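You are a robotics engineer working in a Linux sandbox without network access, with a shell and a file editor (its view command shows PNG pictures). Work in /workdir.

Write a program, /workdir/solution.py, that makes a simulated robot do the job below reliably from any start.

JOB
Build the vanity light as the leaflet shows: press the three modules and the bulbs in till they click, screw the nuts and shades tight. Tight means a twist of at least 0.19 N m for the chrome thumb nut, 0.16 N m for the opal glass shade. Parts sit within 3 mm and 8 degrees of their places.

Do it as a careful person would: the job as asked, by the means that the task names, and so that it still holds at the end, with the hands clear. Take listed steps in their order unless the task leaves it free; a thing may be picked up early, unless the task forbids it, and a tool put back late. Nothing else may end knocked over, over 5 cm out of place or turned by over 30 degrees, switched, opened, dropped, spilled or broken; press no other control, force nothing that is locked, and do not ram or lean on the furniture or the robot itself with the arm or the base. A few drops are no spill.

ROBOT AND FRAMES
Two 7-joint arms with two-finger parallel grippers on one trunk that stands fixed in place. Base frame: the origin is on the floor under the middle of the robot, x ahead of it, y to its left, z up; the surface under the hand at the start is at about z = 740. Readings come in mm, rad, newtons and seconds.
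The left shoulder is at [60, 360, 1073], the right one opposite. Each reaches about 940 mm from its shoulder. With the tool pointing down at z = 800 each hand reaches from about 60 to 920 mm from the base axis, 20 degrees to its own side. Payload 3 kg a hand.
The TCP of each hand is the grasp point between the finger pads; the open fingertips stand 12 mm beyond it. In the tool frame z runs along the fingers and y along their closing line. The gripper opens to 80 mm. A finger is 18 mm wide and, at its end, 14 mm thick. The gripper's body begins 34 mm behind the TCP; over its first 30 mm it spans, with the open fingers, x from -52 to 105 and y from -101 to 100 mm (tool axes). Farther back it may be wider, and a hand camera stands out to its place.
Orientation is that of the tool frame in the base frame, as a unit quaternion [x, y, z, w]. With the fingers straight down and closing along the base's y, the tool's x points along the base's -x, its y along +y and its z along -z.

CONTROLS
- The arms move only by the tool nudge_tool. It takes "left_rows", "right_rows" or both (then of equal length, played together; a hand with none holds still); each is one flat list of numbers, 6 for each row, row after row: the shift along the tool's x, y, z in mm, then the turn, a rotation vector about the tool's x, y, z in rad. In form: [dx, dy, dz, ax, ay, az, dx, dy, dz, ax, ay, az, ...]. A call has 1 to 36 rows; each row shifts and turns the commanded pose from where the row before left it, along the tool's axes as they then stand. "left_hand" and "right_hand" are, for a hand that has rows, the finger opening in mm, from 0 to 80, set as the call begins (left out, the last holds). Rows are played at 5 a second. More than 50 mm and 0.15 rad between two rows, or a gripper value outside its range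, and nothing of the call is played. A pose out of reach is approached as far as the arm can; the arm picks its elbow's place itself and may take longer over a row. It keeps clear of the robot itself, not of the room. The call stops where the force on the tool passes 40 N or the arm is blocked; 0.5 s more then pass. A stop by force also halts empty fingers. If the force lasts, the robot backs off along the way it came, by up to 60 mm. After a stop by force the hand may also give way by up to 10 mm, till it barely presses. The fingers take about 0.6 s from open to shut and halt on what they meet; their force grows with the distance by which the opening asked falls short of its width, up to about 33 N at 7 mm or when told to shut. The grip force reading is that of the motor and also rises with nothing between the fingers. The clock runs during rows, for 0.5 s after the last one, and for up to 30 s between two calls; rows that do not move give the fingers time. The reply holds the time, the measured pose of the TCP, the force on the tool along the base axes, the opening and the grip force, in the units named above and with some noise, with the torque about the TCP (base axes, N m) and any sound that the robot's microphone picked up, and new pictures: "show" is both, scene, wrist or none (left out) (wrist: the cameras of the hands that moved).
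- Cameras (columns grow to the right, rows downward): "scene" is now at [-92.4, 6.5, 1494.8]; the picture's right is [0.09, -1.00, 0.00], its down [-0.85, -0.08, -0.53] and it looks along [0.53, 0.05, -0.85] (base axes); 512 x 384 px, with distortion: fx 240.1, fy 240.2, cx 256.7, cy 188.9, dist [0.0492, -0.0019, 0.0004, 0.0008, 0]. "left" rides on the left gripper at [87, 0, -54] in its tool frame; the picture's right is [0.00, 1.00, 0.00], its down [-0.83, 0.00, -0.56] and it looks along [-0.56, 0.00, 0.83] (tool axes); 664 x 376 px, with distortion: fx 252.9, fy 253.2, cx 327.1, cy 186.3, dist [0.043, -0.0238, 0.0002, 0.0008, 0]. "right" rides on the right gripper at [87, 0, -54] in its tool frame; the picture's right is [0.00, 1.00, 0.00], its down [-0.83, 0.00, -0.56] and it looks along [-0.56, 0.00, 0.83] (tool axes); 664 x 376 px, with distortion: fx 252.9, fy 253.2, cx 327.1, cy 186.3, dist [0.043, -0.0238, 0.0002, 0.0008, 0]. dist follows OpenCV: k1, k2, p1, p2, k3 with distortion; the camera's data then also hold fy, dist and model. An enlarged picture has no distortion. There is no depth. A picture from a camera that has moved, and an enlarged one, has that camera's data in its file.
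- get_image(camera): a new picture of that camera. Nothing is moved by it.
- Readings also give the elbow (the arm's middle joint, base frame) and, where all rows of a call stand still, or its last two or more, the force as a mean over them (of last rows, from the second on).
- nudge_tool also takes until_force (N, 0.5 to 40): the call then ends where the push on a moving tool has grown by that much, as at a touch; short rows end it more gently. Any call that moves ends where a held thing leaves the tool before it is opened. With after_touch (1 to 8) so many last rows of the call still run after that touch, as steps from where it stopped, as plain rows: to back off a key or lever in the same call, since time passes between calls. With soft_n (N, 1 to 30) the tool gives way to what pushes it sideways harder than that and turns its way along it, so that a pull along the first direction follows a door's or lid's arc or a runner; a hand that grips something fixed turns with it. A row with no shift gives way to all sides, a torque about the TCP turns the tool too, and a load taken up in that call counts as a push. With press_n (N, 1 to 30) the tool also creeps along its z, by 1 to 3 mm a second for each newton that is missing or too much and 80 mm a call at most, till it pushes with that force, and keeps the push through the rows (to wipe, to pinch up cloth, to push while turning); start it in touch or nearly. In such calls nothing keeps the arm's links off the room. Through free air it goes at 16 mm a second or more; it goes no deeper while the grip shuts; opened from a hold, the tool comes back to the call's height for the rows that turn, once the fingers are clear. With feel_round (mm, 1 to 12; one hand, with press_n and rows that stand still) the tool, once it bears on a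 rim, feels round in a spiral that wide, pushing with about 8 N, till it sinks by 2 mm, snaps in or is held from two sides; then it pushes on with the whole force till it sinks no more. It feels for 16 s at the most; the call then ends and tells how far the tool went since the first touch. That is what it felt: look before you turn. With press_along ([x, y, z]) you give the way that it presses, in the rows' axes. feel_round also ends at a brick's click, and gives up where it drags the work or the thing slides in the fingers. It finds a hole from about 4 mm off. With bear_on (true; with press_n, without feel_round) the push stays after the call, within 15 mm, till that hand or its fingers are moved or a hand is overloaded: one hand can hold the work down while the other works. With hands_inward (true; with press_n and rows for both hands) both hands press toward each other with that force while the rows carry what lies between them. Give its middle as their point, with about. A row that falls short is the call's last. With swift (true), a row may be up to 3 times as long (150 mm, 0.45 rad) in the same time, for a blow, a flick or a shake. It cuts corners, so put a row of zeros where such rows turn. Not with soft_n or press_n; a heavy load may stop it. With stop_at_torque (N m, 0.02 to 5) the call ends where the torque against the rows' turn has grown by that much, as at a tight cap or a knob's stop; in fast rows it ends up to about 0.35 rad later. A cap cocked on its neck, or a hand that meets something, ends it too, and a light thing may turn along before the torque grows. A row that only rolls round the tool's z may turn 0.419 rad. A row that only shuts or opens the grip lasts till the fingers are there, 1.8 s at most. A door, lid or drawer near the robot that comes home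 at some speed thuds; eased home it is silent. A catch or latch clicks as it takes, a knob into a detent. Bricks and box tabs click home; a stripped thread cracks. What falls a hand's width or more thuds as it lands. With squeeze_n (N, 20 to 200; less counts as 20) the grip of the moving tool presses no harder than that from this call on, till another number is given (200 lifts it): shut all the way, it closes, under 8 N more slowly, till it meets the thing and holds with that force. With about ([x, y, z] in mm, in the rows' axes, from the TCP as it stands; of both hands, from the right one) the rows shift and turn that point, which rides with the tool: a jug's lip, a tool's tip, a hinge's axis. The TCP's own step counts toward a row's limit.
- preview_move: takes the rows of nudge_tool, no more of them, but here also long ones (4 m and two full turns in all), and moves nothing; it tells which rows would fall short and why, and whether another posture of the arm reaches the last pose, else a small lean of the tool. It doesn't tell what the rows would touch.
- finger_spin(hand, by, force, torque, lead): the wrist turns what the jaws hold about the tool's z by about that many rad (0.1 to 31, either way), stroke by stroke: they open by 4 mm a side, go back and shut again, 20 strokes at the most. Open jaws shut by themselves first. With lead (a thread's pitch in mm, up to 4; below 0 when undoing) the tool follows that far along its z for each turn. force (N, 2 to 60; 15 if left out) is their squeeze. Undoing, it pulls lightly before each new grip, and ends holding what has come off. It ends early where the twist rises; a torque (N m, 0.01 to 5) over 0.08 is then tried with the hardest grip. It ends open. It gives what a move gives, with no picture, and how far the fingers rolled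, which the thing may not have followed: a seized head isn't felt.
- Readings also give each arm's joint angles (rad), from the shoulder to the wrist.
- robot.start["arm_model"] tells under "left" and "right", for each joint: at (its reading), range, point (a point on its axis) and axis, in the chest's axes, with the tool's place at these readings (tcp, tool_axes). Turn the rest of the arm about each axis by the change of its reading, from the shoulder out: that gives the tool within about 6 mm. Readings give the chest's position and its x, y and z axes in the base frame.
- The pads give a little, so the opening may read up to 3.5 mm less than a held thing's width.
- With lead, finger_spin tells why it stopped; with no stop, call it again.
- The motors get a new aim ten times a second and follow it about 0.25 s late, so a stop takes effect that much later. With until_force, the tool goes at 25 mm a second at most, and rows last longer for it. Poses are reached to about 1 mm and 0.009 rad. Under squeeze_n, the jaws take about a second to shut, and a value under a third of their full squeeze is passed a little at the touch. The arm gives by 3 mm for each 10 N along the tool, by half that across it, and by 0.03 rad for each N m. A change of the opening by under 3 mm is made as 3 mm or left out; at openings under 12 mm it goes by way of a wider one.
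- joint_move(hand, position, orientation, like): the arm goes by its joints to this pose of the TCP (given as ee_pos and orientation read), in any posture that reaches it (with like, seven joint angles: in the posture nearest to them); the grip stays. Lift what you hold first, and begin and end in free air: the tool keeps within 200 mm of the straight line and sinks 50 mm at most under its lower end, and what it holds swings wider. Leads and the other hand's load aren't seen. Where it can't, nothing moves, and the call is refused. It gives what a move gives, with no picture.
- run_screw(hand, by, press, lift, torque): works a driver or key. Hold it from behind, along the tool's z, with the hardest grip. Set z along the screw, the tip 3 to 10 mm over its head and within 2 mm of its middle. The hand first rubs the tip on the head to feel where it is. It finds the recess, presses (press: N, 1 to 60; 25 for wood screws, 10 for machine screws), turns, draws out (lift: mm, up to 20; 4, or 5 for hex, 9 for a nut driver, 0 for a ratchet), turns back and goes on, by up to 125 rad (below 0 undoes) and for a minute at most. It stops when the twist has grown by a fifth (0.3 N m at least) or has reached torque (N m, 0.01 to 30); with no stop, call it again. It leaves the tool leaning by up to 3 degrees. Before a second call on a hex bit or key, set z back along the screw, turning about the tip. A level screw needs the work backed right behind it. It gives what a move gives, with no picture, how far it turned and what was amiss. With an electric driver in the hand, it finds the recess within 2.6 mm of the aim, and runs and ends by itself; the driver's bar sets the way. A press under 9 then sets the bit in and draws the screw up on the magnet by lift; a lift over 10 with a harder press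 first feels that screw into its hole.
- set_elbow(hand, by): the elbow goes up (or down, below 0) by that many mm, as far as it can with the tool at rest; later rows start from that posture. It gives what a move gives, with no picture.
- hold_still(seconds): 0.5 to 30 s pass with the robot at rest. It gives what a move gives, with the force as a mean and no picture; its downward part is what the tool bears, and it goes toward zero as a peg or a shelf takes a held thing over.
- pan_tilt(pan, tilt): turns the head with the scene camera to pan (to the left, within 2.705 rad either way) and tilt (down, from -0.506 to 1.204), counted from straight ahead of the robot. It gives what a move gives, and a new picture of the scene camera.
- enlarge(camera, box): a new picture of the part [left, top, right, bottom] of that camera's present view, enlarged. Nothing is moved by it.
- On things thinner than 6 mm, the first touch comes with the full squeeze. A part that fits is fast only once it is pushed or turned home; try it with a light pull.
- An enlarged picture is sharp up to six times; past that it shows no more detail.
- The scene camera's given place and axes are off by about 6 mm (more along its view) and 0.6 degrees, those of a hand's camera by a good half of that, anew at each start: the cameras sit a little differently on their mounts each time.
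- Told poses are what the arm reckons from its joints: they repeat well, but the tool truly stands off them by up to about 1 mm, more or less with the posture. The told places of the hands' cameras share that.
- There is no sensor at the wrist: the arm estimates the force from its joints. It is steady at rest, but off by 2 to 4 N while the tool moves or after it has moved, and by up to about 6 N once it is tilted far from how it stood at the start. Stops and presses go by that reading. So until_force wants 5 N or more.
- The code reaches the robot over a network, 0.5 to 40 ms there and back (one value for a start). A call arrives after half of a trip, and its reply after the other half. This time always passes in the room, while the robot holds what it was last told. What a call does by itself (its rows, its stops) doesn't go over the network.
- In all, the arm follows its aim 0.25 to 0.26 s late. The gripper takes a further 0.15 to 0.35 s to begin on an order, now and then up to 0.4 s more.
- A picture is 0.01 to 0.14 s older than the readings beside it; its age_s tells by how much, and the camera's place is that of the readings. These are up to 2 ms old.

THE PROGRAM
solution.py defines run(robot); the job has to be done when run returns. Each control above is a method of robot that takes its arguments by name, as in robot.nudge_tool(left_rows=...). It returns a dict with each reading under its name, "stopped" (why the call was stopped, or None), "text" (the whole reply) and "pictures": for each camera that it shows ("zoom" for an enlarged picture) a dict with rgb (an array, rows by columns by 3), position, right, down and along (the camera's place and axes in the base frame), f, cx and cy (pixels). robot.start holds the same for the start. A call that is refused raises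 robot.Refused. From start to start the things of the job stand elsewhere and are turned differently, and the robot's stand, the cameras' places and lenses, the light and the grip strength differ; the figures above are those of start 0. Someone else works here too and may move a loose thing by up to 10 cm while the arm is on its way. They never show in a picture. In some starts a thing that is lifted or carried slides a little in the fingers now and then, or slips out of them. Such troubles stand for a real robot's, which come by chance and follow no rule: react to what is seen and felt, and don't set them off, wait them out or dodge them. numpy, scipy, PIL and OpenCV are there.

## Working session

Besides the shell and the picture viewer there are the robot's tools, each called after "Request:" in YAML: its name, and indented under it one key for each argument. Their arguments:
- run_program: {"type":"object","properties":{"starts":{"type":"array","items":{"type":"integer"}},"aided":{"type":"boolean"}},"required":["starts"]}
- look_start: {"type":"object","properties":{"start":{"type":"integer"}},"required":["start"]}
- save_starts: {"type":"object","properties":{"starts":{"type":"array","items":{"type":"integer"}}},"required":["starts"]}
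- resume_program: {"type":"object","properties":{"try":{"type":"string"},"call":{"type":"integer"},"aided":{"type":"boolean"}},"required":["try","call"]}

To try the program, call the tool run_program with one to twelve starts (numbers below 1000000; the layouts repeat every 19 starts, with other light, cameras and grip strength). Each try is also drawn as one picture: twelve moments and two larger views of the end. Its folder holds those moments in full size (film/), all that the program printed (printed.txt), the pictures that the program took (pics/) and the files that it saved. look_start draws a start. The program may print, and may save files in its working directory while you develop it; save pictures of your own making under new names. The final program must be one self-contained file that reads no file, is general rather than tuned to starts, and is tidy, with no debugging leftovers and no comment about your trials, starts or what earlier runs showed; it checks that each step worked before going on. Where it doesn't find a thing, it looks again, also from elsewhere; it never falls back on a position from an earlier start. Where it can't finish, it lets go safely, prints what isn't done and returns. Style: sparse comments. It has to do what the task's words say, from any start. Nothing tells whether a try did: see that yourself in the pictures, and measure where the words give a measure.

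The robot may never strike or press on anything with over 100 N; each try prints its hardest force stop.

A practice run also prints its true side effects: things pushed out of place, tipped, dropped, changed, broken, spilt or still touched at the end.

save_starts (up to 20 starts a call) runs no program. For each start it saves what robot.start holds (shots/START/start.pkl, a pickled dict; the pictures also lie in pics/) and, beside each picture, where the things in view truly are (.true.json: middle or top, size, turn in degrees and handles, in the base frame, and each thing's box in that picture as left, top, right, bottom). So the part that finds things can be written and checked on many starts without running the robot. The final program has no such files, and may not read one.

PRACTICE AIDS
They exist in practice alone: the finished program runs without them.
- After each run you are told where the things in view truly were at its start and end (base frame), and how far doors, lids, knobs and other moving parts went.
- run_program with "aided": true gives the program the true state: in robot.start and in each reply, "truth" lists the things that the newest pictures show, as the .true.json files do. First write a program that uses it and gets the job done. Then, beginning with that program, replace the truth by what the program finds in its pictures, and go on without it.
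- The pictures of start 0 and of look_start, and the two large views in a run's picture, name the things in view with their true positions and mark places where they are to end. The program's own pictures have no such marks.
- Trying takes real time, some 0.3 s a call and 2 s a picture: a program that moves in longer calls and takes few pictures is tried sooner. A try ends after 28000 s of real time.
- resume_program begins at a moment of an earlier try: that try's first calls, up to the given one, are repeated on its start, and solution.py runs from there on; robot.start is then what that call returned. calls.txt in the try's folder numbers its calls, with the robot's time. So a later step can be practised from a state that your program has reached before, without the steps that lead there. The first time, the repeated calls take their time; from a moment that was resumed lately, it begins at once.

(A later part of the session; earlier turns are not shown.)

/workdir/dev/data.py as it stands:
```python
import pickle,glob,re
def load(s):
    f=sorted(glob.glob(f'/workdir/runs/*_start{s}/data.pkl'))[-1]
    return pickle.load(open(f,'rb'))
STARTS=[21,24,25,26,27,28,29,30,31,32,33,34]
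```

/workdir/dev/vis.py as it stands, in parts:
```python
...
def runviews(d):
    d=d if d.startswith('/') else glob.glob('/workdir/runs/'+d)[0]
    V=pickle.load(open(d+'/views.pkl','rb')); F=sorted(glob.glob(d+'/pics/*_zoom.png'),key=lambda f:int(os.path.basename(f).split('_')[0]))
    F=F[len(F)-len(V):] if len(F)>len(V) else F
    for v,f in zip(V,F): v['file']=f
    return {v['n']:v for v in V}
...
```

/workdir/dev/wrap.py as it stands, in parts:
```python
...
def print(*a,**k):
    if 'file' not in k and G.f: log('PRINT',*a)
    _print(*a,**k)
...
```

```bash
cd /workdir/dev; ./S 038 | grep -v "tightened\|built" | cut -c1-200; grep -n "passed\|limit\|40 N" /workdir/runs/038_start7*/log.txt | cut -c1-300 | head -20
```

```text
== 038_start70
[80 t130] tipped {'name': 'chrome thumb nut', 'centre': [431.0, -262.0, 753.0], 'size': [26.0, 26.0, 16.0], 'yaw': -7.0, 'tilt': 9
[110 t177] tipped {'name': 'chrome thumb nut', 'centre': [665.0, 194.0, 753.0], 'size': [26.0, 26.0, 16.0], 'yaw': -79.0, 'tilt': 
[599 t1212] the ring slipped out of the fingers
[617 t1234] take_away ring flat [513.5 188.2 780. ] yaw 0.0 sc 0.67 err [-1.5 -0.8 -5. ] 0.0 [([118, 3, 42], 15), ([1, -2, 37], 0)
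[629 t1255] took away ring [([639.0, 193.0, 744.0], 0), ([515.0, 72.0, 780.0], 0), ([509.0, -78.0, 780.0], 0)]
[666 t1304] the ring has been moved
== 038_start71
[56 t93] tip failed IndexError('list index out of range')
[84 t136] tipped {'name': 'chrome thumb nut', 'centre': [443.0, -276.0, 748.0], 'size': [26.0, 26.0, 16.0], 'yaw': 131.0, 'tilt': 
[608 t1231]   . REFUSED joint_move it found no way there; nothing moved
== 038_start72
[81 t132] tipped {'name': 'chrome thumb nut', 'centre': [432.0, -361.0, 748.0], 'size': [26.0, 26.0, 16.0], 'yaw': -158.0, 'tilt':
[108 t178] tipped {'name': 'chrome thumb nut', 'centre': [408.0, 277.0, 748.0], 'size': [26.0, 26.0, 16.0], 'yaw': -150.0, 'tilt':
== 038_start73
[81 t132] tipped {'name': 'chrome thumb nut', 'centre': [734.0, -373.0, 748.0], 'size': [26.0, 26.0, 16.0], 'yaw': 47.0, 'tilt': 1
[108 t171] tipped {'name': 'chrome thumb nut', 'centre': [630.0, 424.0, 748.0], 'size': [26.0, 26.0, 16.0], 'yaw': 116.0, 'tilt': 
[140 t222] the dimmer has been moved
[265 t394]   inhand terminal err [-0.8 -0.5 -2.4] tilt 1 yaw -0.2 SLID
[591 t1194] feel [2.2, -1.4, -2.1] stopped in row 4 (left hand): the force on the tool passed its limit at 40 N (the readings are 
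== 038_start74
[78 t126] tipped {'name': 'chrome thumb nut', 'centre': [599.0, -446.0, 748.0], 'size': [26.0, 26.0, 16.0], 'yaw': 39.0, 'tilt': 1
[84 t134] tip failed IndexError('list index out of range')
[213 t321]   . REFUSED joint_move it found no way there; nothing moved
[599 t1203] shove bulb side [700.9  28.7 748.3] yaw 137.6 sc 0.84 err [-2.1 -0.3  0.3] 0.6
[599 t1203] there was no room to grip the bulb
== 038_start75
[76 t128] tipped {'name': 'chrome thumb nut', 'centre': [740.0, 214.0, 748.0], 'size': [26.0, 26.0, 16.0], 'yaw': 106.0, 'tilt': 1
[105 t172] tipped {'name': 'chrome thumb nut', 'centre': [409.0, -194.0, 748.0], 'size': [26.0, 26.0, 16.0], 'yaw': -105.0, 'tilt'
[141 t230] the dimmer has been moved
[296 t446] shove cover flat [504.3  83.3 755. ] yaw 89.9 sc 0.68 err [ 0.3 -0.7  0. ] -0.1
[296 t446] there was no room to grip the cover
[394 t593] the nut slipped out of the fingers
[398 t597] take_away nut flat [582.   49.1 784. ] yaw 0.0 sc 0.80 err [ 0.  -0.9 -6. ] 0.0 [([-62, 8, 47], 38)]
[408 t616]   . l joint_ [490.2, 70.2, 850.6] F [0.5, 2.3, 1.2] g 0.0 26.8 q [ 0.6  0.3  0.   2.3 -0.   0.5  0.6]  e held thing lef
[408 t616] the nut slipped out of the fingers
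[415 t625] take_away nut flat [531.8 103.8 748. ] yaw 0.0 sc 0.77 err [13.8  0.8  0. ] 0.0 []
[416 t625]   . REFUSED joint_move it found no way there; nothing moved
[427 t646] took away nut [([409.0, -194.0, 748.0], 180), ([509.0, 103.0, 748.0], 180)]
[895 t1700]   inhand bulb err [-0.3 -0.1 -2.5] tilt 0 yaw -81.3 SLID
[985 t1842]   inhand bulb err [-2.6  0.1  0.7] tilt 4 yaw -9.5 SLID
[1101 t2091] the shade slipped out of the fingers
[1139 t2136] the sockets are not where they were
== 038_start76
[81 t130] tipped {'name': 'chrome thumb nut', 'centre': [489.0, -353.0, 753.0], 'size': [26.0, 26.0, 16.0], 'yaw': -57.0, 'tilt': 
[81 t130] tip failed IndexError('list index out of range')
[200 t307]   . REFUSED joint_move it found no way there; nothing moved
[677 t1330]   inhand bulb err [ -8.6   1.  -21.5] tilt 166 yaw 10.9 SLID
[677 t1330] the bulb has shifted in the fingers
== 038_start77
[80 t125] tipped {'name': 'chrome thumb nut', 'centre': [449.0, -453.0, 748.0], 'size': [26.0, 26.0, 16.0], 'yaw': 175.0, 'tilt': 
[110 t173] tipped {'name': 'chrome thumb nut', 'centre': [462.0, 255.0, 748.0], 'size': [26.0, 26.0, 16.0], 'yaw': 127.0, 'tilt': 
[476 t888] the nut slipped out of the fingers
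/workdir/runs/038_start73/log.txt:626:[591 t1194] feel [2.2, -1.4, -2.1] stopped in row 4 (left hand): the force on the tool passed its limit at 40 N (the readings are from after the stop); the commanded pose is now the measured one []
```

```bash
cd /workdir/dev; for s in 72 73 75 76; do echo == $s; grep -n "measured one" /workdir/runs/038_start$s/log.txt | grep -v "left the tool" | cut -c1-260; done; echo; ./L 038_start71 | head -20;  ./L 038_start74 | head -16; ./L 038_start76 | head -16
```

```text
== 72
291:[296 t458]   . r nudge_ [544.4, -85.9, 770.7] F [-0.3, 2.9, 3.7] g 22.9 39.8 q [ 0.5  0.6  0.   2.2 -0.   0.4 -1. ] {'press_n': 10, 'feel_round': 3}  or is held from two sides; the commanded pose is now the measured one {'the right tool went since the firs
292:[296 t458] feel [-1.9, -1.1, -2.6] stopped in row 4 (right hand): it sank and bears again, or is held from two sides; the commanded pose is now the measured one []
389:[387 t589]   . l nudge_ [426.4, 248.6, 754.4] F [0.7, -1.9, 0.9] g 24.5 39.7 q [ 0.5  0.4  0.   2.7 -2.4  0.9 -0. ] {'until_force': 7.0} s are from after the stop); the commanded pose is now the measured one 
572:[552 t1128]   . r nudge_ [543.3, -109.7, 809.1] F [0.4, -0.8, 0.2] g 9.9 40.3 q [ 0.5  0.4  0.   2.2 -0.   0.5  0.5] {'until_force': 7.0} s are from after the stop); the commanded pose is now the measured one 
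== 73
264:[266 t400]   . r nudge_ [539.1, -114.8, 772.0] F [0.5, 1.4, 1.5] g 23.1 33.9 q [ 0.5  0.5 -0.   2.2 -0.   0.4 -1.2] {'press_n': 10, 'feel_round': 3}  or is held from two sides; the commanded pose is now the measured one {'the right tool went since the firs
265:[266 t400] feel [-1.3, -0.9, -1.2] stopped in row 4 (right hand): it sank and bears again, or is held from two sides; the commanded pose is now the measured one ['snap']
625:[591 t1194]   . l nudge_ [517.1, 159.3, 809.2] F [0.8, -0.3, 0.0] g 9.9 34.3 q [ 0.4  0.4 -0.   2.4  0.   0.4  0.4] {'press_n': 10, 'feel_round': 3} s are from after the stop); the commanded pose is now the measured one {'the left tool went since the first
626:[591 t1194] feel [2.2, -1.4, -2.1] stopped in row 4 (left hand): the force on the tool passed its limit at 40 N (the readings are from after the stop); the commanded pose is now the measured one []
698:[657 t1298]   . l nudge_ [543.1, -157.0, 834.5] F [-0.3, -1.0, 1.5] g 14.5 34.1 q [ 0.8  0.8 -0.   1.5  0.   0.8 -0.7] {'press_n': 10, 'feel_round': 3}  or is held from two sides; the commanded pose is now the measured one {'the left tool went since the fi
699:[657 t1298] feel [1.9, -1.1, 0.1] stopped in row 4 (left hand): it sank and bears again, or is held from two sides; the commanded pose is now the measured one []
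== 75
240:[250 t379]   . r nudge_ [590.2, 69.2, 771.6] F [-1.2, 0.6, 2.2] g 15.2 35.8 q [ 0.6  0.8  0.   1.6 -0.   0.7 -0.9] {'press_n': 10, 'feel_round': 3}  or is held from two sides; the commanded pose is now the measured one {'the right tool went since the first
241:[250 t379] feel [0.1, -0.5, -3.6] stopped in row 4 (right hand): it sank and bears again, or is held from two sides; the commanded pose is now the measured one ['snap']
271:[276 t423]   . r nudge_ [592.4, 4.1, 770.8] F [-1.5, -1.8, 0.3] g 23.2 36.4 q [ 0.6  0.7  0.   1.8 -0.   0.6 -1. ] {'press_n': 10, 'feel_round': 3}  or is held from two sides; the commanded pose is now the measured one {'the right tool went since the first
272:[276 t423] feel [0.8, -0.2, -2.7] stopped in row 4 (right hand): it sank and bears again, or is held from two sides; the commanded pose is now the measured one []
319:[318 t481]   . l nudge_ [589.0, 111.3, 774.9] F [-0.2, 3.6, -0.4] g 56.0 35.9 q [ 0.4  0.6 -0.   2.1 -0.   0.5 -1.1] {'press_n': 10, 'feel_round': 3}  or is held from two sides; the commanded pose is now the measured one {'the left tool went since the firs
320:[318 t481] feel [0.2, 0.9, -13.6] stopped in row 4 (left hand): it sank and bears again, or is held from two sides; the commanded pose is now the measured one []
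509:[505 t762]   . l nudge_ [456.4, 132.7, 754.7] F [-1.5, 1.9, -0.5] g 24.4 36.0 q [ 0.4  0.5 -0.   2.5  2.6  0.8  0.1] {'until_force': 7.0} s are from after the stop); the commanded pose is now the measured one 
944:[896 t1709]   . l nudge_ [588.2, 113.5, 835.8] F [1.4, 1.5, -0.5] g 14.4 36.1 q [0.4 0.5 0.  2.1 0.  0.6 0.3] {'press_n': 10, 'feel_round': 3}  or is held from two sides; the commanded pose is now the measured one {'the left tool went since the first touch
945:[896 t1709] feel [-0.7, 1.9, -0.4] stopped in row 4 (left hand): it sank and bears again, or is held from two sides; the commanded pose is now the measured one []
1040:[986 t1854]   . l nudge_ [582.5, 260.1, 834.5] F [1.7, 3.3, 0.3] g 14.4 35.9 q [ 0.2  0.4 -0.   2.3 -0.1  0.5 -1.2] {'press_n': 10, 'feel_round': 3}  or is held from two sides; the commanded pose is now the measured one {'the left tool went since the firs
1041:[986 t1854] feel [-2.3, -2.0, -5.0] stopped in row 4 (left hand): it sank and bears again, or is held from two sides; the commanded pose is now the measured one []
== 76
225:[226 t348]   . r nudge_ [559.9, -81.6, 773.6] F [0.1, -0.6, 0.6] g 23.2 32.8 q [ 0.5  0.6  0.   2.1 -0.   0.5 -1.1] {'press_n': 10, 'feel_round': 3}  or is held from two sides; the commanded pose is now the measured one {'the right tool went since the firs
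226:[226 t348] feel [0.7, -1.3, -3.0] stopped in row 4 (right hand): it sank and bears again, or is held from two sides; the commanded pose is now the measured one []
227:[227 t354]   . r nudge_ [559.9, -80.7, 773.3] F [-1.4, -1.3, 1.1] g 23.2 32.7 q [ 0.5  0.6  0.   2.1 -0.   0.5 -1. ] {'press_n': 10, 'feel_round': 5}  or is held from two sides; the commanded pose is now the measured one {'the right tool went since the fir
228:[227 t354] feel [0.0, 0.7, 0.2] stopped in row 4 (right hand): it sank and bears again, or is held from two sides; the commanded pose is now the measured one []
349:[333 t665]   . r nudge_ [515.7, -408.2, 754.5] F [-1.2, 1.9, 1.3] g 24.6 32.5 q [-0.   0.5  0.   2.5 -2.6  0.8 -0.1] {'until_force': 7.0} s are from after the stop); the commanded pose is now the measured one 
795:[737 t1429]   . l nudge_ [560.1, 175.1, 836.5] F [3.6, 0.3, 2.0] g 14.6 32.9 q [ 0.3  0.4  0.   2.3 -0.   0.5 -1. ] {'press_n': 10, 'feel_round': 3}  or is held from two sides; the commanded pose is now the measured one {'the left tool went since the first
796:[737 t1429] feel [-1.9, -0.9, -0.2] stopped in row 4 (left hand): it sank and bears again, or is held from two sides; the commanded pose is now the measured one []

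[36 t48] mount right [-0.8 -1.6  0.4 -0.3 -0.1 -0. ] [533.5  33.4 743. ] 90.53274526489263
[53 t70] mount left [-0.6 -3.4 -7.4 -0.1  0.3  0.2] [532.5  34.1 743. ] 90.7468050962719
[53 t70] survey cov[379 200]0.99; sha[687 206]0.94; sha[507 378]0.86; sha[644 388]0.86; bul[ 595 -231]1.22; bul[ 462 -419]0.84; bul[ 658 -416]0.69; rin[651 -51]0.90; rin[
[56 t93] sight left nut flat [624.7 300.8 748. ] yaw 8.1 sc 0.96 err [-0.3  0.8  0. ] 0.0
[56 t93] PRINT tip failed IndexError('list index out of range')
[62 t102] sight right nut flat [390.6 -58.  748. ] yaw -6.8 sc 0.98 err [-0.4 -0.   0. ] 0.0
[70 t116] picked nut gap 24.8 45.0 offset [-0.2  0.   9.5]
[84 t136] PRINT tipped {'name': 'chrome thumb nut', 'centre': [443.0, -276.0, 748.0], 'size': [26.0, 26.0, 16.0], 'yaw': 131.0, 'tilt': 180, 'foot_top_z': [740.0, 756.0]}
[84 t136] ===== fit_module('dimmer',) cpu 27
[108 t164] survey cov[379 200]1.00; sha[686 206]0.90; sha[645 388]0.87; sha[507 378]0.54; bul[ 595 -232]1.25; bul[ 658 -417]0.80; bul[ 461 -420]0.77; rin[650 -51]0.88; ri
[113 t189] print_on 0.86
[113 t189] sight left dimmer flat [ 403.7 -140.6  750. ] yaw 124.8 sc 0.53 err [-0.3  0.4  0. ] -0.2
[113 t189] plan left [ 403.7 -140.6  764. ] y305 t0 open 46.0 room 16 ease 77 -> None
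[118 t194] lamp [532.5  33.8] 90.76 true ([534.0, 33.0, 768.0], -89.0)
[125 t203] picked dimmer gap 29.0 45.0 offset [ 0.3  0.  14.8]
[132 t215]   inhand dimmer err [ 0.4 -0.5  0.7] tilt 0 yaw 0.4 
[132 t215] touch left dimmer off [ 0.6 -0.4  2.3] dyaw -360.11 yaw 271
[141 t221] press True [533.   75.6 771.7] ['snap']
[143 t225] ===== fit_module('fuse',) cpu 44
[153 t238] print_on 0.13
[36 t48] mount right [ 4.9  0.4 -6.3 -0.1 -0.1 -0.1] [550.6  49.3 743. ] 86.83709301245322
[53 t71] mount left [ 0.1  1.  -3.7  0.2  0.1  0.2] [549.1  49.1 743. ] 86.35798710453125
[53 t71] survey cov[456  57]0.98; sha[580 473]0.82; sha[698 241]0.80; sha[468 428]0.75; bul[ 684 -263]0.90; bul[ 452 -220]0.89; bul[701  27]0.85; rin[638 103]0.93; rin[63
[59 t97] sight right nut flat [ 590.7 -444.2  748. ] yaw -8.9 sc 0.97 err [-0.3 -0.2  0. ] 0.0
[67 t109] picked nut gap 24.5 39.9 offset [0.6 0.  9.1]
[78 t126] PRINT tipped {'name': 'chrome thumb nut', 'centre': [599.0, -446.0, 748.0], 'size': [26.0, 26.0, 16.0], 'yaw': 39.0, 'tilt': 180, 'foot_top_z': [740.0, 756.0]}
[84 t134] sight left nut flat [542.6 367.4 748. ] yaw 3.9 sc 0.97 err [-1.4 -0.6  0. ] 0.0
[84 t134] PRINT tip failed IndexError('list index out of range')
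[84 t134] ===== fit_module('dimmer',) cpu 28
[105 t156] survey cov[457  57]0.98; sha[699 247]0.80; sha[468 428]0.75; sha[580 472]0.69; bul[701  30]0.95; bul[ 685 -263]0.94; bul[ 453 -220]0.93; rin[639 103]0.90; rin[
[110 t179] print_on 1.36
[110 t179] sight left dimmer flat [369.4 -90.7 750. ] yaw -12.4 sc 0.89 err [-0.6  0.3  0. ] -0.4
[110 t179] plan left [369.4 -90.7 764. ] y-12 t0 open 46.0 room 24 ease 57 -> None
[115 t183] lamp [549.1  49.2] 86.37 true ([551.0, 49.0, 768.0], -94.0)
[122 t193] picked dimmer gap 29.0 39.9 offset [-0.1  0.  14.3]
[129 t205]   inhand dimmer err [ 0.4 -0.7 -0.1] tilt 0 yaw 0.6 
[36 t48] mount right [-0.8  0.1 -1.3  0.4  0.1  0.1] [560.2  27.  743. ] 89.47709385264045
[53 t70] mount left [ 3.8  1.4 -0.4  0.1 -0.1 -0.1] [560.2  27.  743. ] 88.84001530512286
[53 t70] survey cov[426  92]0.97; sha[531 309]0.92; sha[719 264]0.90; sha[522 460]0.60; bul[ 466 -253]0.89; bul[ 664 -153]0.88; bul[ 671 -325]0.88; rin[640 132]0.92; rin[
[59 t96] sight right nut flat [346.3 -52.8 748. ] yaw -12.0 sc 0.64 err [-0.7  1.2  0. ] 0.0
[67 t109] picked nut gap 24.6 33.1 offset [ 0.2  0.  10.1]
[81 t130] PRINT tipped {'name': 'chrome thumb nut', 'centre': [489.0, -353.0, 753.0], 'size': [26.0, 26.0, 16.0], 'yaw': -57.0, 'tilt': 90, 'foot_top_z': [737.0, 770.0]}
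[81 t130] PRINT tip failed IndexError('list index out of range')
[81 t130] ===== fit_module('dimmer',) cpu 27
[105 t158] survey cov[426  91]0.99; sha[718 266]0.87; sha[522 463]0.71; sha[530 312]0.64; bul[ 467 -253]0.90; bul[ 664 -153]0.89; bul[ 671 -324]0.84; rin[638 -15]0.90; ri
[111 t184] print_on 0.73
[111 t184] sight left dimmer flat [ 442.2 -164.   750. ] yaw 85.0 sc 0.50 err [0.2 1.  0. ] -0.0
[111 t184] plan left [ 442.2 -164.   764. ] y265 t0 open 46.0 room 10 ease 92 -> None
[116 t188] lamp [559.9  27.3] 88.89 true ([560.0, 26.0, 768.0], -91.0)
[123 t199] picked dimmer gap 29.2 32.7 offset [-0.3  0.  13.9]
[130 t211]   inhand dimmer err [1.1 0.1 0. ] tilt 0 yaw 0.3 
[130 t211] touch left dimmer off [ 0.3 -0.3  1. ] dyaw -360.18 yaw 269
```

```bash
cd /workdir/dev; W=220 ./D 038_start72 372 396; echo; W=200 ./D 038_start72 546 558; echo; W=200 ./D 038_start73 584 596
```

```text
[372 t564] lamp [547.1  23.2] 88.59 true ([548.0, 23.0, 768.0], -92.0)
[373 t570]   . l joint_ [426.5, 250.1, 924.9] F [0.2, -2.2, -0.3] g 79.7 0.0 q [ 0.2 -0.  -0.   2.5  0.2  1.1 -2.8]   
[374 t571]   . l [426.0, 249.3, 799.9] F [-0.8, -1.6, 0.7] g 41.5 0.1 q [ 0.2  0.3  0.   2.5  0.3  0.8 -2.9] {'left_hand': 42.0}  
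[376 t574]   . l [425.9, 248.8, 765.2] F [-0.4, -2.1, -0.3] g 41.5 0.0 q [ 0.2  0.4  0.   2.5  0.3  0.7 -2.9] {'until_force': 7.0}  
[377 t575]   . l [426.1, 249.3, 758.1] F [-1.6, -1.8, 0.2] g 41.5 0.1 q [ 0.2  0.4  0.   2.5  0.3  0.7 -2.9] {'until_force': 7.0}  
[378 t576]   . l [425.8, 250.0, 758.4] F [-0.5, -2.1, 0.0] g 24.5 40.6 q [ 0.2  0.4  0.   2.5  0.3  0.7 -2.9] {'left_hand': 0.0}  
[379 t578]   . l [426.3, 249.6, 783.5] F [-0.9, -1.2, -0.3] g 24.5 39.4 q [ 0.2  0.3  0.   2.5  0.3  0.7 -2.9]   
[379 t578] picked nut gap 24.5 39.4 offset [1.5 0.  4.9]
[380 t579]   . l [425.8, 249.9, 808.4] F [-1.4, -1.7, -0.8] g 24.5 40.1 q [ 0.2  0.3  0.   2.5  0.3  0.8 -2.9]   
[381 t580]   . l joint_ [442.9, 244.7, 838.1] F [-0.4, -0.8, -0.3] g 24.5 40.3 q [ 0.2  0.2  0.   2.5  0.3  0.9 -2.9]   
[382 t582]   . l joint_ [432.5, 300.5, 830.1] F [-0.6, -2.9, -1.3] g 24.5 40.0 q [ 0.3  0.2 -0.   2.6 -0.6  0.8 -2. ]   
[383 t583]   . l joint_ [452.3, 297.7, 836.9] F [0.6, -1.4, 0.6] g 24.5 40.0 q [ 0.4  0.1 -0.1  2.7 -1.4  0.8 -1.1]   
[384 t585]   . l joint_ [442.7, 243.1, 834.6] F [2.0, -1.7, 1.1] g 24.5 40.4 q [ 0.5  0.1 -0.   2.8 -2.2  0.7 -0.3]   
[385 t586]   . l joint_ [425.3, 248.8, 804.7] F [1.6, -2.4, 0.3] g 24.5 39.6 q [ 0.5  0.2 -0.   2.8 -2.3  0.8 -0.2]   
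[386 t587]   . l [425.8, 248.6, 772.8] F [1.7, -2.5, -0.8] g 24.5 40.5 q [ 0.5  0.3 -0.   2.7 -2.3  0.9 -0.1]   
[387 t589]   . l [426.4, 248.6, 754.4] F [0.7, -1.9, 0.9] g 24.5 39.7 q [ 0.5  0.4  0.   2.7 -2.4  0.9 -0. ] {'until_force': 7.0} s are from after the stop) 
[388 t590]   . l [426.5, 248.6, 754.5] F [0.7, -1.7, 1.2] g 38.4 0.2 q [ 0.5  0.4  0.   2.7 -2.4  0.9 -0. ] {'left_hand': 38.5}  
[389 t592]   . l [426.7, 248.7, 794.1] F [1.5, -1.5, 0.0] g 38.4 0.2 q [ 0.5  0.2 -0.   2.8 -2.3  0.8 -0.1]   
[390 t594]   . l [426.1, 248.9, 925.0] F [0.6, -1.6, 0.5] g 38.4 0.0 q [ 0.4 -0.3 -0.   2.9 -2.   0.6 -0.6]   
[391 t596]   . l joint_ [524.2, 472.7, 1198.3] F [0.1, -2.2, -0.8] g 38.4 0.1 q [ 0.1 -0.4 -0.   2.3 -1.   1.2 -0.4]   
[392 t598]   . l joint_ [399.9, 449.6, 1379.6] F [-0.6, -1.1, 0.6] g 38.4 0.1 q [-0.2 -0.5 -0.   1.8 -0.   1.9 -0.2]   
[393 t599]   . l [399.7, 450.8, 1380.8] F [-0.6, -0.6, -0.4] g 38.4 0.0 q [-0.2 -0.5 -0.   1.7 -0.   1.9 -0.3]   
[394 t601]   . r joint_ [612.2, -149.5, 1207.7] F [0.8, 0.4, -0.8] g 66.0 0.1 q [0.2 0.1 0.1 1.6 0.2 1.5 0.5]   
[395 t603]   . r joint_ [489.1, 217.0, 924.8] F [-1.0, 2.4, 0.6] g 66.0 0.1 q [0.9 0.7 0.  1.4 0.3 1.1 1.2]   
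[396 t605]   . r [488.4, 219.1, 859.3] F [1.9, 0.9, 0.3] g 66.0 0.0 q [0.9 0.8 0.  1.4 0.3 1.  1.2]   

[546 t1121]   . r [632.8, -46.5, 849.4] F [-1.4, 1.4, -0.9] g 9.9 40.0 q [ 0.5  0.6  0.   1.8 -0.   0.7  0.1]   
[547 t1123]   . r joint_ [543.3, -110.8, 849.3] F [-0.1, 1.0, 1.8] g 9.9 39.8 q [ 0.5  0.4  0.   2.2 -0.   0.6  0.5]   
[548 t1124]   . r [543.7, -109.8, 825.4] F [-0.7, -0.6, 0.7] g 9.9 40.1 q [ 0.5  0.4 -0.   2.2 -0.   0.5  0.5]   
[549 t1124]   . r [544.0, -110.0, 821.7] F [-0.3, 1.5, -0.6] g 9.9 39.6 q [0.5 0.4 0.  2.2 0.  0.5 0.5] {'until_force': 7.0}  
[550 t1126]   . r [543.3, -109.8, 817.6] F [0.2, 1.1, 1.3] g 9.9 40.3 q [ 0.5  0.4  0.   2.2 -0.   0.5  0.5] {'until_force': 7.0}  
[551 t1127]   . r [543.2, -110.1, 814.6] F [0.1, 0.4, 1.5] g 9.9 39.9 q [ 0.5  0.4  0.   2.2 -0.   0.5  0.5] {'until_force': 7.0}  
[552 t1128]   . r [543.3, -109.7, 809.1] F [0.4, -0.8, 0.2] g 9.9 40.3 q [ 0.5  0.4  0.   2.2 -0.   0.5  0.5] {'until_force': 7.0} s are from after the stop) 
[552 t1128]   inhand ring err [ 0.1 -0.1 -0. ] tilt 0 yaw 63.4 
[552 t1128] touch right ring off [-0.   0.6  0.5] dyaw 0.14 yaw -2
[553 t1130]   . r [543.3, -109.7, 809.1] F [0.4, -0.8, 0.0] g 17.1 0.1 q [ 0.5  0.4  0.   2.2 -0.   0.5  0.5] {'right_hand': 16.9}  
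[554 t1131]   . r [543.0, -110.1, 849.0] F [1.9, 1.7, 0.6] g 17.1 0.1 q [ 0.5  0.4  0.   2.2 -0.   0.6  0.5]   
[555 t1132]   . r [542.8, -126.7, 849.2] F [0.4, 0.7, -0.9] g 0.0 31.1 q [0.5 0.3 0.  2.3 0.  0.5 0.5] {'right_hand': 0.0}  
[556 t1134]   . r [543.1, -126.4, 814.8] F [-1.2, -0.4, 1.9] g 0.0 31.5 q [0.5 0.4 0.  2.3 0.  0.5 0.5] {'until_force': 7.0}  
[557 t1136]   . r [542.8, -126.3, 809.2] F [-0.9, 0.0, 2.9] g 0.0 31.4 q [0.5 0.4 0.  2.3 0.  0.5 0.5] {'until_force': 7.0} TOUCH 
[558 t1137]   . r [542.7, -126.7, 844.8] F [0.6, -0.3, -0.8] g 0.0 30.8 q [0.4 0.3 0.  2.3 0.  0.5 0.5]   
[558 t1137] probe 0.2 [([-150, 0, 37], 0)]

[584 t1177]   . l [676.5, 61.1, 849.8] F [0.9, -1.2, -2.1] g 10.1 33.8 q [ 0.5  0.7 -0.   1.7  0.   0.8  0.5]   
[585 t1179]   . l joint_ [515.0, 161.1, 849.3] F [1.1, -0.9, -1.0] g 10.1 34.3 q [ 0.4  0.3 -0.   2.4  0.   0.5  0.5]   
[586 t1180]   . l [515.1, 160.5, 825.8] F [1.1, 0.3, -1.3] g 10.1 34.4 q [ 0.4  0.3 -0.   2.4  0.   0.4  0.5]   
[587 t1181]   . l [515.7, 160.8, 821.8] F [1.1, 0.3, -0.5] g 10.1 34.0 q [ 0.4  0.3 -0.   2.4  0.   0.4  0.5] {'until_force': 7.0}  
[588 t1182]   . l [515.9, 160.8, 818.4] F [0.5, 0.4, 1.2] g 10.1 34.0 q [ 0.4  0.3 -0.   2.4  0.   0.4  0.5] {'until_force': 7.0}  
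[589 t1183]   . l [514.9, 160.5, 815.0] F [0.9, 0.1, 0.2] g 10.1 33.9 q [ 0.4  0.3 -0.   2.4  0.   0.4  0.5] {'until_force': 7.0}  
[590 t1184]   . l [515.0, 160.6, 811.6] F [0.4, 0.4, 0.7] g 10.1 34.0 q [ 0.4  0.3 -0.   2.4  0.   0.4  0.5] {'until_force': 7.0} TOUCH 
[590 t1184]   inhand ring err [-0.3  1.2 -0.2] tilt 1 yaw 88.8 
[590 t1184] touch left ring off [-0.3 -0.1  2.6] dyaw -0.39 yaw 5
[591 t1194]   . l [517.1, 159.3, 809.2] F [0.8, -0.3, 0.0] g 9.9 34.3 q [ 0.4  0.4 -0.   2.4  0.   0.4  0.4] {'press_n': 10, 'feel_round': 3} s are from after the stop) {'went': [2.2, -1.4, -2.1]}
[591 t1194] feel [2.2, -1.4, -2.1] stopped in row 4 (left hand): the force on the tool passed its limit at 40 N (the readings are from after the stop) []
[592 t1196]   . l [518.1, 159.2, 809.3] F [0.6, -0.8, -0.9] g 16.9 0.1 q [ 0.4  0.4 -0.   2.4  0.   0.4  0.4] {'left_hand': 16.9}  
[593 t1197]   . l [517.5, 159.3, 849.1] F [1.8, 0.1, -0.5] g 16.9 0.0 q [ 0.4  0.3 -0.   2.4  0.   0.5  0.4]   
[594 t1198]   . l [516.6, 145.0, 849.1] F [1.0, 0.7, 0.0] g 0.0 26.8 q [ 0.4  0.3 -0.   2.4  0.   0.5  0.5] {'left_hand': 0.0}  
[595 t1200]   . l [517.0, 144.3, 814.9] F [-0.1, -1.1, 1.1] g 0.0 26.9 q [0.4 0.4 0.  2.4 0.  0.4 0.5] {'until_force': 7.0}  
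[596 t1202]   . l [517.3, 143.8, 809.5] F [0.4, -1.2, 0.7] g 0.0 26.6 q [ 0.4  0.4 -0.   2.4 -0.   0.4  0.5] {'until_force': 7.0} TOUCH 
```

```bash
cd /workdir/dev; for s in 70 71 72 73 74 75 76 77; do echo == $s; grep "sight .* nut\|sight .* NONE" /workdir/runs/038_start$s/log.txt | awk '{printf "%s %s %s | ", $1,$5,$6} END{print ""}'; done; ./L 038_start76 'fit_bulb(-150' | head -30; ./L 038_start75 'fit_shade(0' | head -50
```

```text
== 70
[56 nut flat | [84 nut flat | [362 nut side | [389 nut flat | [442 nut side | [470 nut flat | 
== 71
[56 nut flat | [62 nut flat | [272 nut flat | [317 nut upturned | [344 nut side | [373 nut flat | 
== 72
[59 nut flat | [86 nut flat | [341 nut upturned | [367 nut side | [397 nut flat | [435 nut upturned | [459 nut side | [488 nut flat | 
== 73
[60 nut flat | [88 nut flat | [149 NONE  | [302 nut upturned | [331 nut side | [358 nut flat | [401 nut upturned | [425 nut side | [450 nut flat | 
== 74
[59 nut flat | [84 nut flat | [283 nut flat | [333 nut upturned | [358 nut side | [385 nut flat | 
== 75
[56 nut flat | [83 nut flat | [329 nut upturned | [353 nut side | [380 nut flat | [459 nut upturned | [486 nut side | [515 nut flat | [560 nut upturned | [588 nut side | [615 nut flat | 
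== 76
[59 nut flat | [271 nut flat | [313 nut side | [340 nut flat | 
== 77
[59 nut flat | [86 nut flat | [340 nut upturned | [368 nut side | [395 nut flat | [435 nut upturned | [461 nut side | [508 nut flat | 
[497 t1080] ===== fit_bulb(-150.0,) cpu 53
[503 t1088] sight right bulb side [ 665.1 -153.7  748.3] yaw 36.2 sc 0.85 err [0.1 1.3 0.3] 0.2
[503 t1088] plan right [ 665.1 -153.7  754.1] y381 t0 open 38.00867005856759 room 4 ease 86 -> [460.  -80.  754.1] y351 t0
[508 t1094] lamp [560.1  25.9] 89.75 true ([560.0, 25.0, 768.0], -90.0)
[515 t1104] picked bulb gap 15.5 33.2 offset [0.7 0.  5.5]
[526 t1122] sight right bulb side [459.9 -77.9 748.3] yaw -9.1 sc 0.87 err [-0.1  1.1  0.3] 56.9
[526 t1122] plan right [467.8 -79.2 754.1] y171 t0 open 32.6 room 2 ease 37 -> None
[534 t1132] lamp [560.9  26.4] 89.09 true ([560.0, 25.0, 768.0], -90.0)
[544 t1148] picked bulb gap 15.6 32.8 offset [-8.3  0.   5.6]
[549 t1155]   inhand bulb err [-0.4  0.8 -0.1] tilt 126 yaw -1.2 
[549 t1155] measure_bulb [-8.7  0.   4.9] 1.65 -0.28 0.99
[573 t1194]   inhand bulb err [-0.6  0.1 -0.1] tilt 1 yaw 0.3 
[573 t1194] touch left bulb off [ 0.5 -0.9  0.1] dyaw -360.12 yaw 269
[583 t1201] press True [ 559.  -125.5  833.9] ['snap']
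[585 t1204] ===== fit_bulb(0.0,) cpu 55
[589 t1208] sight left bulb side [ 466.4 -253.7  748.3] yaw 90.6 sc 0.88 err [0.4 0.3 0.3] -0.4
[589 t1208] plan left [ 466.3 -245.7  754.1] y271 t0 open 32.6 room 24 ease 57 -> None
[597 t1219] lamp [560.1  26. ] 89.73 true ([560.0, 25.0, 768.0], -90.0)
[606 t1234] picked bulb gap 15.7 32.8 offset [-7.9  0.   6.1]
[613 t1243]   inhand bulb err [-0.   0.2  0.1] tilt 127 yaw 9.1 
[613 t1243] measure_bulb [-7.2  0.   5.3] 2.32 5.51 1.0
[637 t1283]   inhand bulb err [-0.8  1.   0.8] tilt 1 yaw -5.1 
[637 t1283] touch right bulb off [-0.2 -0.4 -0.8] dyaw 0.05 yaw 95
[647 t1290] press True [559.9  26.4 833. ] ['snap']
[649 t1293] ===== fit_bulb(150.0,) cpu 56
[653 t1298] sight right bulb side [ 670.9 -325.1  748.3] yaw -107.0 sc 0.86 err [0.9 0.9 0.3] -0.0
[653 t1298] plan right [ 668.5 -332.7  754.1] y73 t0 open 25.6 room 10 ease 75 -> None
[661 t1308] lamp [559.6  26.3] 89.07 true ([560.0, 25.0, 768.0], -90.0)
[670 t1322] picked bulb gap 15.6 33.3 offset [-7.7  0.   6.1]
[677 t1330]   inhand bulb err [ -8.6   1.  -21.5] tilt 166 yaw 10.9 SLID
[1060 t2028] ===== fit_shade(0.0,) cpu 75
[1063 t2032] sight left shade side [630.4 481.1 767. ] yaw -161.9 sc 0.86 err [-0.6 -1.9  0. ] 0.1
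[1063 t2032] plan left [651.3 487.9 774. ] y-162 t20 open 70.0 room 24 ease 90 -> [642.2 453.3 804.5] y-72 t-70
[1068 t2040] lamp [587.6 111.3] 91.6 true ([588.0, 112.0, 768.0], -88.0)
[1075 t2054] picked shade gap 53.6 36.1 offset [-18.3   0.   13.3]
[1089 t2076] sight left shade flat [640.  459.3 782.5] yaw -2.3 sc 0.99 err [ 0.  -0.7  0.5] 0.0
[1089 t2076] plan left [640.  459.3 815. ] y-2 t0 open 70.0 room 24 ease 85 -> None
[1094 t2080] lamp [587.7 111. ] 91.62 true ([588.0, 112.0, 768.0], -88.0)
[1101 t2091] PRINT the shade slipped out of the fingers; trying again
[1105 t2097] stray NONE | true [([-148, 26, 83], 0)]
[1125 t2120] survey sha[496 420]0.87; sha[640 458]0.85
[1130 t2129] sight left shade flat [639.9 458.7 782.5] yaw -2.6 sc 0.99 err [-0.1 -0.3  0.5] 0.0
[1130 t2129] plan left [639.9 458.7 815. ] y-3 t0 open 70.0 room 24 ease 85 -> None
[1139 t2136] PRINT the sockets are not where they were; trying again
[1159 t2159] survey sha[496 420]0.92; sha[640 458]0.86
[1164 t2175] sight left shade flat [640.1 458.6 782.5] yaw -3.1 sc 0.99 err [ 0.1 -0.4  0.5] 0.0
[1164 t2175] plan left [640.1 458.6 815. ] y-3 t0 open 70.0 room 24 ease 85 -> None
[1169 t2179] lamp [587.4 111.2] 91.61 true ([588.0, 112.0, 768.0], -88.0)
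[1176 t2189] picked shade gap 53.6 35.7 offset [ 0.5  0.  32.2]
[1183 t2201]   inhand shade err [-0.4 -0.3 -1. ] tilt 0 yaw -71.6 
[1183 t2201] touch left shade off [0.2 0.7 7. ] dyaw -0.01 yaw 2
[1184 t2274] spin (19.059, True) [587.2 111.9 861.1] rose to the torque asked for None
[1196 t2289] wring 0.32 [587.3 111.5 860.8] None
[1197 t2290] PRINT shade tightened to 0.32 N m
[1201 t2296] probe 1.1 
[1201 t2296] ===== fit_shade(150.0,) cpu 90
[1204 t2299] sight left shade side [495.2 420.2 767. ] yaw -106.4 sc 0.91 err [ 0.2 -1.8  0. ] -0.4
[1204 t2299] plan left [501.4 441.3 774. ] y-106 t20 open 70.0 room 24 ease 92 -> [518.  423.3 804.5] y-106 t-70
[1209 t2305] lamp [587.8 111.2] 91.61 true ([587.0, 112.0, 768.0], -89.0)
[1216 t2318] picked shade gap 53.6 36.0 offset [-17.9   0.   14.7]
[1230 t2338] sight left shade flat [521.3 433.  782.5] yaw -3.2 sc 0.99 err [-0.7 -1.   0.5] 0.0
[1230 t2338] plan left [521.3 433.  815. ] y-3 t0 open 70.0 room 24 ease 52 -> None
[1235 t2342] lamp [587.7 111.2] 91.61 true ([587.0, 112.0, 768.0], -89.0)
[1242 t2351] picked shade gap 53.2 36.0 offset [-0.3  0.  32.5]
[1249 t2363]   inhand shade err [ 0.1 -0.3 -0. ] tilt 0 yaw 77.6 
[1249 t2363] touch left shade off [0.3 0.6 8. ] dyaw -0.24 yaw 2
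[1250 t2428] spin (19.844, False) [582.6 261.8 860.2] None None
[1251 t2452] spin (1.449, True) [582.6 261.9 859.4] rose to the torque asked for None
[1258 t2462] wring 0.27 [582.7 262.  859.1] None
[1259 t2463] PRINT shade tightened to 0.27 N m
[1263 t2469] probe 0.9 
[1268 t2475] PRINT the vanity light is built
[1268 t2475] END cpu 92
```

```bash
cd /workdir/dev; W=170 ./D 038_start75 1130 1139; cat see.py | head -30; ./L 038_start76 'fit_bulb(150' | head -32
```

```text
[1130 t2129] sight left shade flat [639.9 458.7 782.5] yaw -2.6 sc 0.99 err [-0.1 -0.3  0.5] 0.0
[1130 t2129] plan left [639.9 458.7 815. ] y-3 t0 open 70.0 room 24 ease 85 -> None
[1131 t2130]   . l [704.9, 466.8, 924.0] F [2.7, 1.6, -0.5] g 80.0 0.0 q [-0.2  0.7  0.   1.4 -0.   1.4 -0. ]   
[1132 t2133]   . l joint_ [635.9, 116.5, 930.3] F [-0.2, 2.2, -1.1] g 80.0 0.0 q [ 0.4  0.4  0.   1.9 -0.   0.8  0.5]   
[1133 t2134]   . l [635.1, 115.6, 929.4] F [-1.1, 1.8, -0.1] g 80.0 0.0 q [ 0.4  0.4  0.   1.9 -0.   0.8  0.5] {'left_hand': 80.0}  
[1136 t2135]   . l joint_ [635.1, 115.6, 929.3] F [-1.1, 1.8, 0.0] g 80.0 0.0 q [ 0.4  0.4  0.   1.9 -0.   0.8  0.5]   
[1137 t2136]   . l [635.0, 115.6, 930.5] F [-1.8, 2.4, -0.4] g 80.0 0.1 q [ 0.4  0.4  0.   1.9 -0.   0.8  0.5] {'left_hand': 80.0}  
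[1139 t2136] PRINT the sockets are not where they were; trying again
from vis import *
# see.py run n[:kind] ...
V=runviews(sys.argv[1]); ims=[]
for a in sys.argv[2:]:
    n,*k=a.split(':'); n=max(m for m in V if m<=int(n)); v=V[n]; img=rgb(v); w=view(v)
    for kk in k:
        if kk in FORMS:
            for t in detect(w,kk): draw(img,w,t); print(n,t.kind,t.form.rest,t.pos,round(t.yaw,1),round(t.score,2))
        else: ims.append(255*w.map(kk)*(0.3+0.7*w.valid))
    cv2.putText(img,f"{n} {v['tag'][-1] if v['tag'] else ''}",(5,15),0,0.5,(255,255,0),1); ims.append(img)
sheet(ims,2 if len(ims)<=4 else 3,'/tmp/a.png',1 if len(ims)<=4 else 0.7)
[649 t1293] ===== fit_bulb(150.0,) cpu 56
[653 t1298] sight right bulb side [ 670.9 -325.1  748.3] yaw -107.0 sc 0.86 err [0.9 0.9 0.3] -0.0
[653 t1298] plan right [ 668.5 -332.7  754.1] y73 t0 open 25.6 room 10 ease 75 -> None
[661 t1308] lamp [559.6  26.3] 89.07 true ([560.0, 25.0, 768.0], -90.0)
[670 t1322] picked bulb gap 15.6 33.3 offset [-7.7  0.   6.1]
[677 t1330]   inhand bulb err [ -8.6   1.  -21.5] tilt 166 yaw 10.9 SLID
[677 t1330] measure_bulb [-5.1  0.   6.7] -0.96 -88.08 0.23
[677 t1330] PRINT the bulb has shifted in the fingers; trying again
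[689 t1349] sight right bulb side [ 701.2 -379.6  748.3] yaw -89.9 sc 0.79 err [0.2 1.4 0.3] -82.9
[689 t1349] plan right [ 701.2 -387.6  754.1] y90 t0 open 32.6 room 24 ease 87 -> None
[697 t1359] lamp [559.4  26.1] 89.05 true ([560.0, 25.0, 768.0], -90.0)
[706 t1374] picked bulb gap 15.8 33.5 offset [-7.9  0.   5.7]
[712 t1382]   inhand bulb err [-0.3  0.2 -0.3] tilt 126 yaw 17.1 
[712 t1382] measure_bulb [-9.   0.   6.1] 0.77 9.91 0.87
[736 t1421]   inhand bulb err [ 1.3 -0.1 -0.6] tilt 1 yaw -10.0 
[736 t1421] touch left bulb off [-0.1  0.1  5.6] dyaw -0.12 yaw -81
[737 t1429] feel [-1.9, -0.9, -0.2] it sank and bears again, or is held from two sides []
[745 t1435] press True [560.8 175.2 834.9] ['snap']
[747 t1438] ===== fit_shade(-150.0,) cpu 58
[751 t1442] sight left shade side [531.2 311.4 767. ] yaw -83.9 sc 0.87 err [0.2 0.4 0. ] -0.9
[751 t1442] plan left [528.9 333.2 774. ] y-84 t10 open 70.0 room 6 ease 43 -> [545.  336.3 805.6] y-144 t-78
[756 t1447] lamp [560.2  26.3] 89.1 true ([560.0, 25.0, 768.0], -90.0)
[763 t1460] picked shade gap 53.6 32.7 offset [-20.6   0.   10.8]
[779 t1484] sight left shade flat [549.4 341.8 782.5] yaw -2.2 sc 1.00 err [0.4 0.8 0.5] 0.0
[779 t1484] plan left [549.4 341.8 815. ] y-2 t0 open 70.0 room 24 ease 58 -> None
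[784 t1488] lamp [561.   26.2] 89.1 true ([560.0, 25.0, 768.0], -90.0)
[791 t1500] picked shade gap 53.4 32.8 offset [ 0.3  0.  32.9]
[798 t1513]   inhand shade err [ 0.1 -0.1 -0.1] tilt 0 yaw 37.1 
[798 t1513] touch left shade off [-0.5 -0.3  6.1] dyaw -0.24 yaw -1
[799 t1587] spin (18.71, True) [ 557.6 -124.2  860.2] rose to the torque asked for None
[806 t1596] wring 0.42 [ 557.8 -124.3  860.1] None
[807 t1597] PRINT shade tightened to 0.42 N m
```

```bash
cd /workdir/dev; python3 see.py 038_start75 1134:bright 1135 1129 1167 2>&1 | tail -3; ./L 038_start75 'fit_shade(0' | sed -n 8,14p; grep "^\[11[3-6][0-9] " /workdir/runs/038_start75/log.txt | grep -v "  \. " | cut -c1-150
```

```text
[1094 t2080] lamp [587.7 111. ] 91.62 true ([588.0, 112.0, 768.0], -88.0)
[1101 t2091] PRINT the shade slipped out of the fingers; trying again
[1105 t2097] stray NONE | true [([-148, 26, 83], 0)]
[1125 t2120] survey sha[496 420]0.87; sha[640 458]0.85
[1130 t2129] sight left shade flat [639.9 458.7 782.5] yaw -2.6 sc 0.99 err [-0.1 -0.3  0.5] 0.0
[1130 t2129] plan left [639.9 458.7 815. ] y-3 t0 open 70.0 room 24 ease 85 -> None
[1139 t2136] PRINT the sockets are not where they were; trying again
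[1130 t2129] sight left shade flat [639.9 458.7 782.5] yaw -2.6 sc 0.99 err [-0.1 -0.3  0.5] 0.0
[1130 t2129] plan left [639.9 458.7 815. ] y-3 t0 open 70.0 room 24 ease 85 -> None
[1139 t2136] PRINT the sockets are not where they were; trying again
[1159 t2159] survey sha[496 420]0.92; sha[640 458]0.86
[1164 t2175] sight left shade flat [640.1 458.6 782.5] yaw -3.1 sc 0.99 err [ 0.1 -0.4  0.5] 0.0
[1164 t2175] plan left [640.1 458.6 815. ] y-3 t0 open 70.0 room 24 ease 85 -> None
[1169 t2179] lamp [587.4 111.2] 91.61 true ([588.0, 112.0, 768.0], -88.0)
```

View /tmp/a.png

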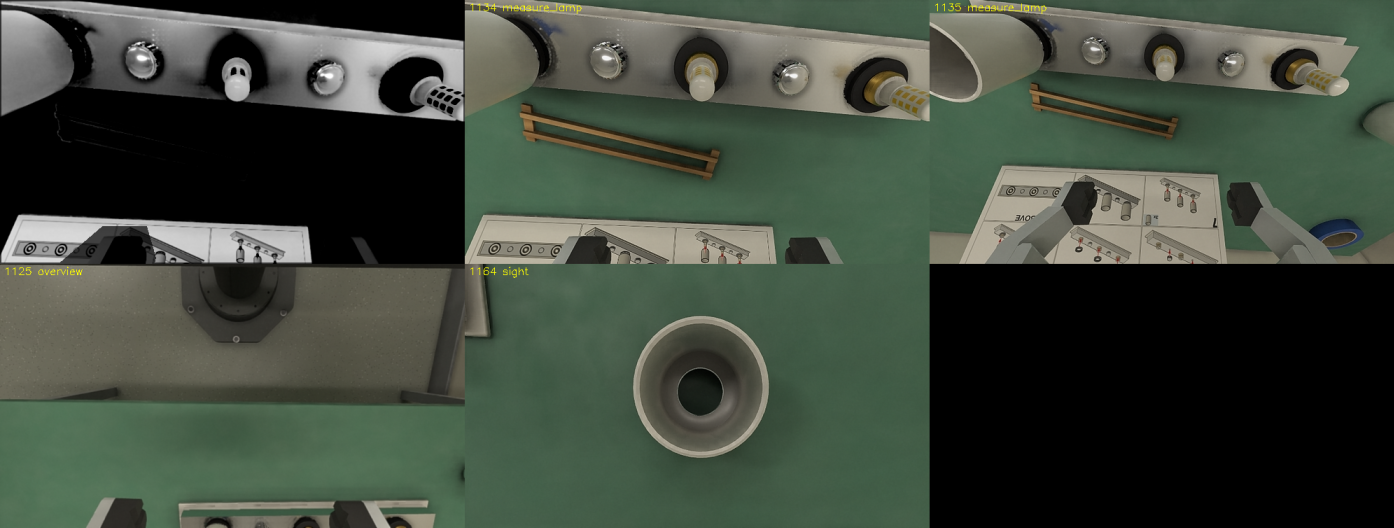

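```bash
cd /workdir/dev; cat vis.py; python3 - <<'EOF'
from vis import *
V=runviews('038_start75')
print([ (n,v['tag'][-1]) for n,v in V.items() if 1090<n<1170])
EOF
```

```text
import sys; sys.path.insert(0,'/workdir/dev')
exec(''.join(open('/workdir/dev/'+f).read() for f in ('p0_head.py','p1_vision.py','p2_motion.py','p3_bench.py','p4_cell.py','p5_job.py')))
from data import *
from show import sheet
np.set_printoptions(precision=2,suppress=True,linewidth=170)
def fingers(v,q,gap=80):
    p,R=q['pose']
    for s in (-1,1):
        pts=np.vstack([block((-11,11),(s*(gap/2-2),s*(gap/2+17)),(13.5,-8)),block((-15,15),(s*gap/2,s*(gap/2+32)),(-34,))])
        v.hide(pts@R.T+p)
def mk(q,mount=np.zeros(6)):
    v=View(q,mount); fingers(v,q); return v
def draw(img,v,t,col=(255,0,255)):
    R=turn([0,0,t.yaw]); pts,_=outline(v,t.form.pieces,R,t.pos,3.)
    for u in v.pixel(pts@R.T+t.pos).round().astype(int):
        if 0<=u[0]<img.shape[1] and 0<=u[1]<img.shape[0]: img[u[1],u[0]]=col
    u=v.pixel(t.pos).astype(int); cv2.putText(img,f"{t.kind[:3]} {t.form.rest[0]} {t.score:.2f}",(int(u[0])-20,int(u[1])-14),0,0.4,(255,255,0),1)
NAME={'base':'base','cover':'cover','ring':'ring','module':'dimmer','carrier':'fuse','block':'terminal','nut':'nut','bulb':'bulb','shade':'shade'}
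def kind(t): return NAME.get(t['name'].split()[-1])
def mapimg(b):
    h=b.relief().heights; im=np.zeros(GRID+(3,),np.uint8); im[b.top]=(30,70,40)
    im[h>0]=(200,140,60); im[h>7]=(230,230,90); im[h>27]=(120,160,255); im[h>50]=(255,255,255); im[(b.clutter>50)]=(255,60,60); im[b.tall]=(200,0,200)
    return np.ascontiguousarray(im[::-1,::-1])
import glob,pickle,os
def runviews(d):
    d=d if d.startswith('/') else glob.glob('/workdir/runs/'+d)[0]
    V=pickle.load(open(d+'/views.pkl','rb')); F=sorted(glob.glob(d+'/pics/*_zoom.png'),key=lambda f:int(os.path.basename(f).split('_')[0]))
    F=F[len(F)-len(V):] if len(F)>len(V) else F
    for v,f in zip(V,F): v['file']=f
    return {v['n']:v for v in V}
def rgb(v): return np.ascontiguousarray(cv2.imread(v['file'])[:,:,::-1])
def view(v,show_load=False):
    w=View(dict(v['pic'],rgb=rgb(v)),v['mount'],v['green']); pos,axes=v['pose']; inner=v['gap']/2-(0 if show_load else 2)
    finger=np.vstack([block((-11,11),(inner,inner+19),(13.5,-8)),block((-15,15),(inner,inner+34),(-34,))])
    for p in (finger,finger*(1,-1,1)): w.hide(p@axes.T+pos)
    if v['load'] and not show_load:
        k,r,o,a=v['load']; f=[f for f in FORMS[k] if f.rest==r][0]; w.hide((f.body@a.T+o)@axes.T+pos)
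    return w
import zlib
def th3(x): return x and Thing(FORMS[x[0]][x[1]],*x[2:])
def bench_of(path):
    st=pickle.loads(zlib.decompress(pickle.load(open(path,'rb')))); b=Bench(); b.__dict__.update(st['bench']); b.lamp=th3(b.lamp); b.things=[th3(t) for t in b.things]; return b
[(1093, 'measure_lamp'), (1094, 'measure_lamp'), (1097, 'pick'), (1105, 'stray'), (1108, 'overview'), (1111, 'overview'), (1116, 'overview'), (1119, 'overview'), (1122, 'overview'), (1125, 'overview'), (1130, 'sight'), (1134, 'measure_lamp'), (1135, 'measure_lamp'), (1138, 'measure_lamp'), (1139, 'measure_lamp'), (1142, 'overview'), (1145, 'overview'), (1150, 'overview'), (1153, 'overview'), (1156, 'overview'), (1159, 'overview'), (1164, 'sight'), (1168, 'measure_lamp'), (1169, 'measure_lamp')]
```

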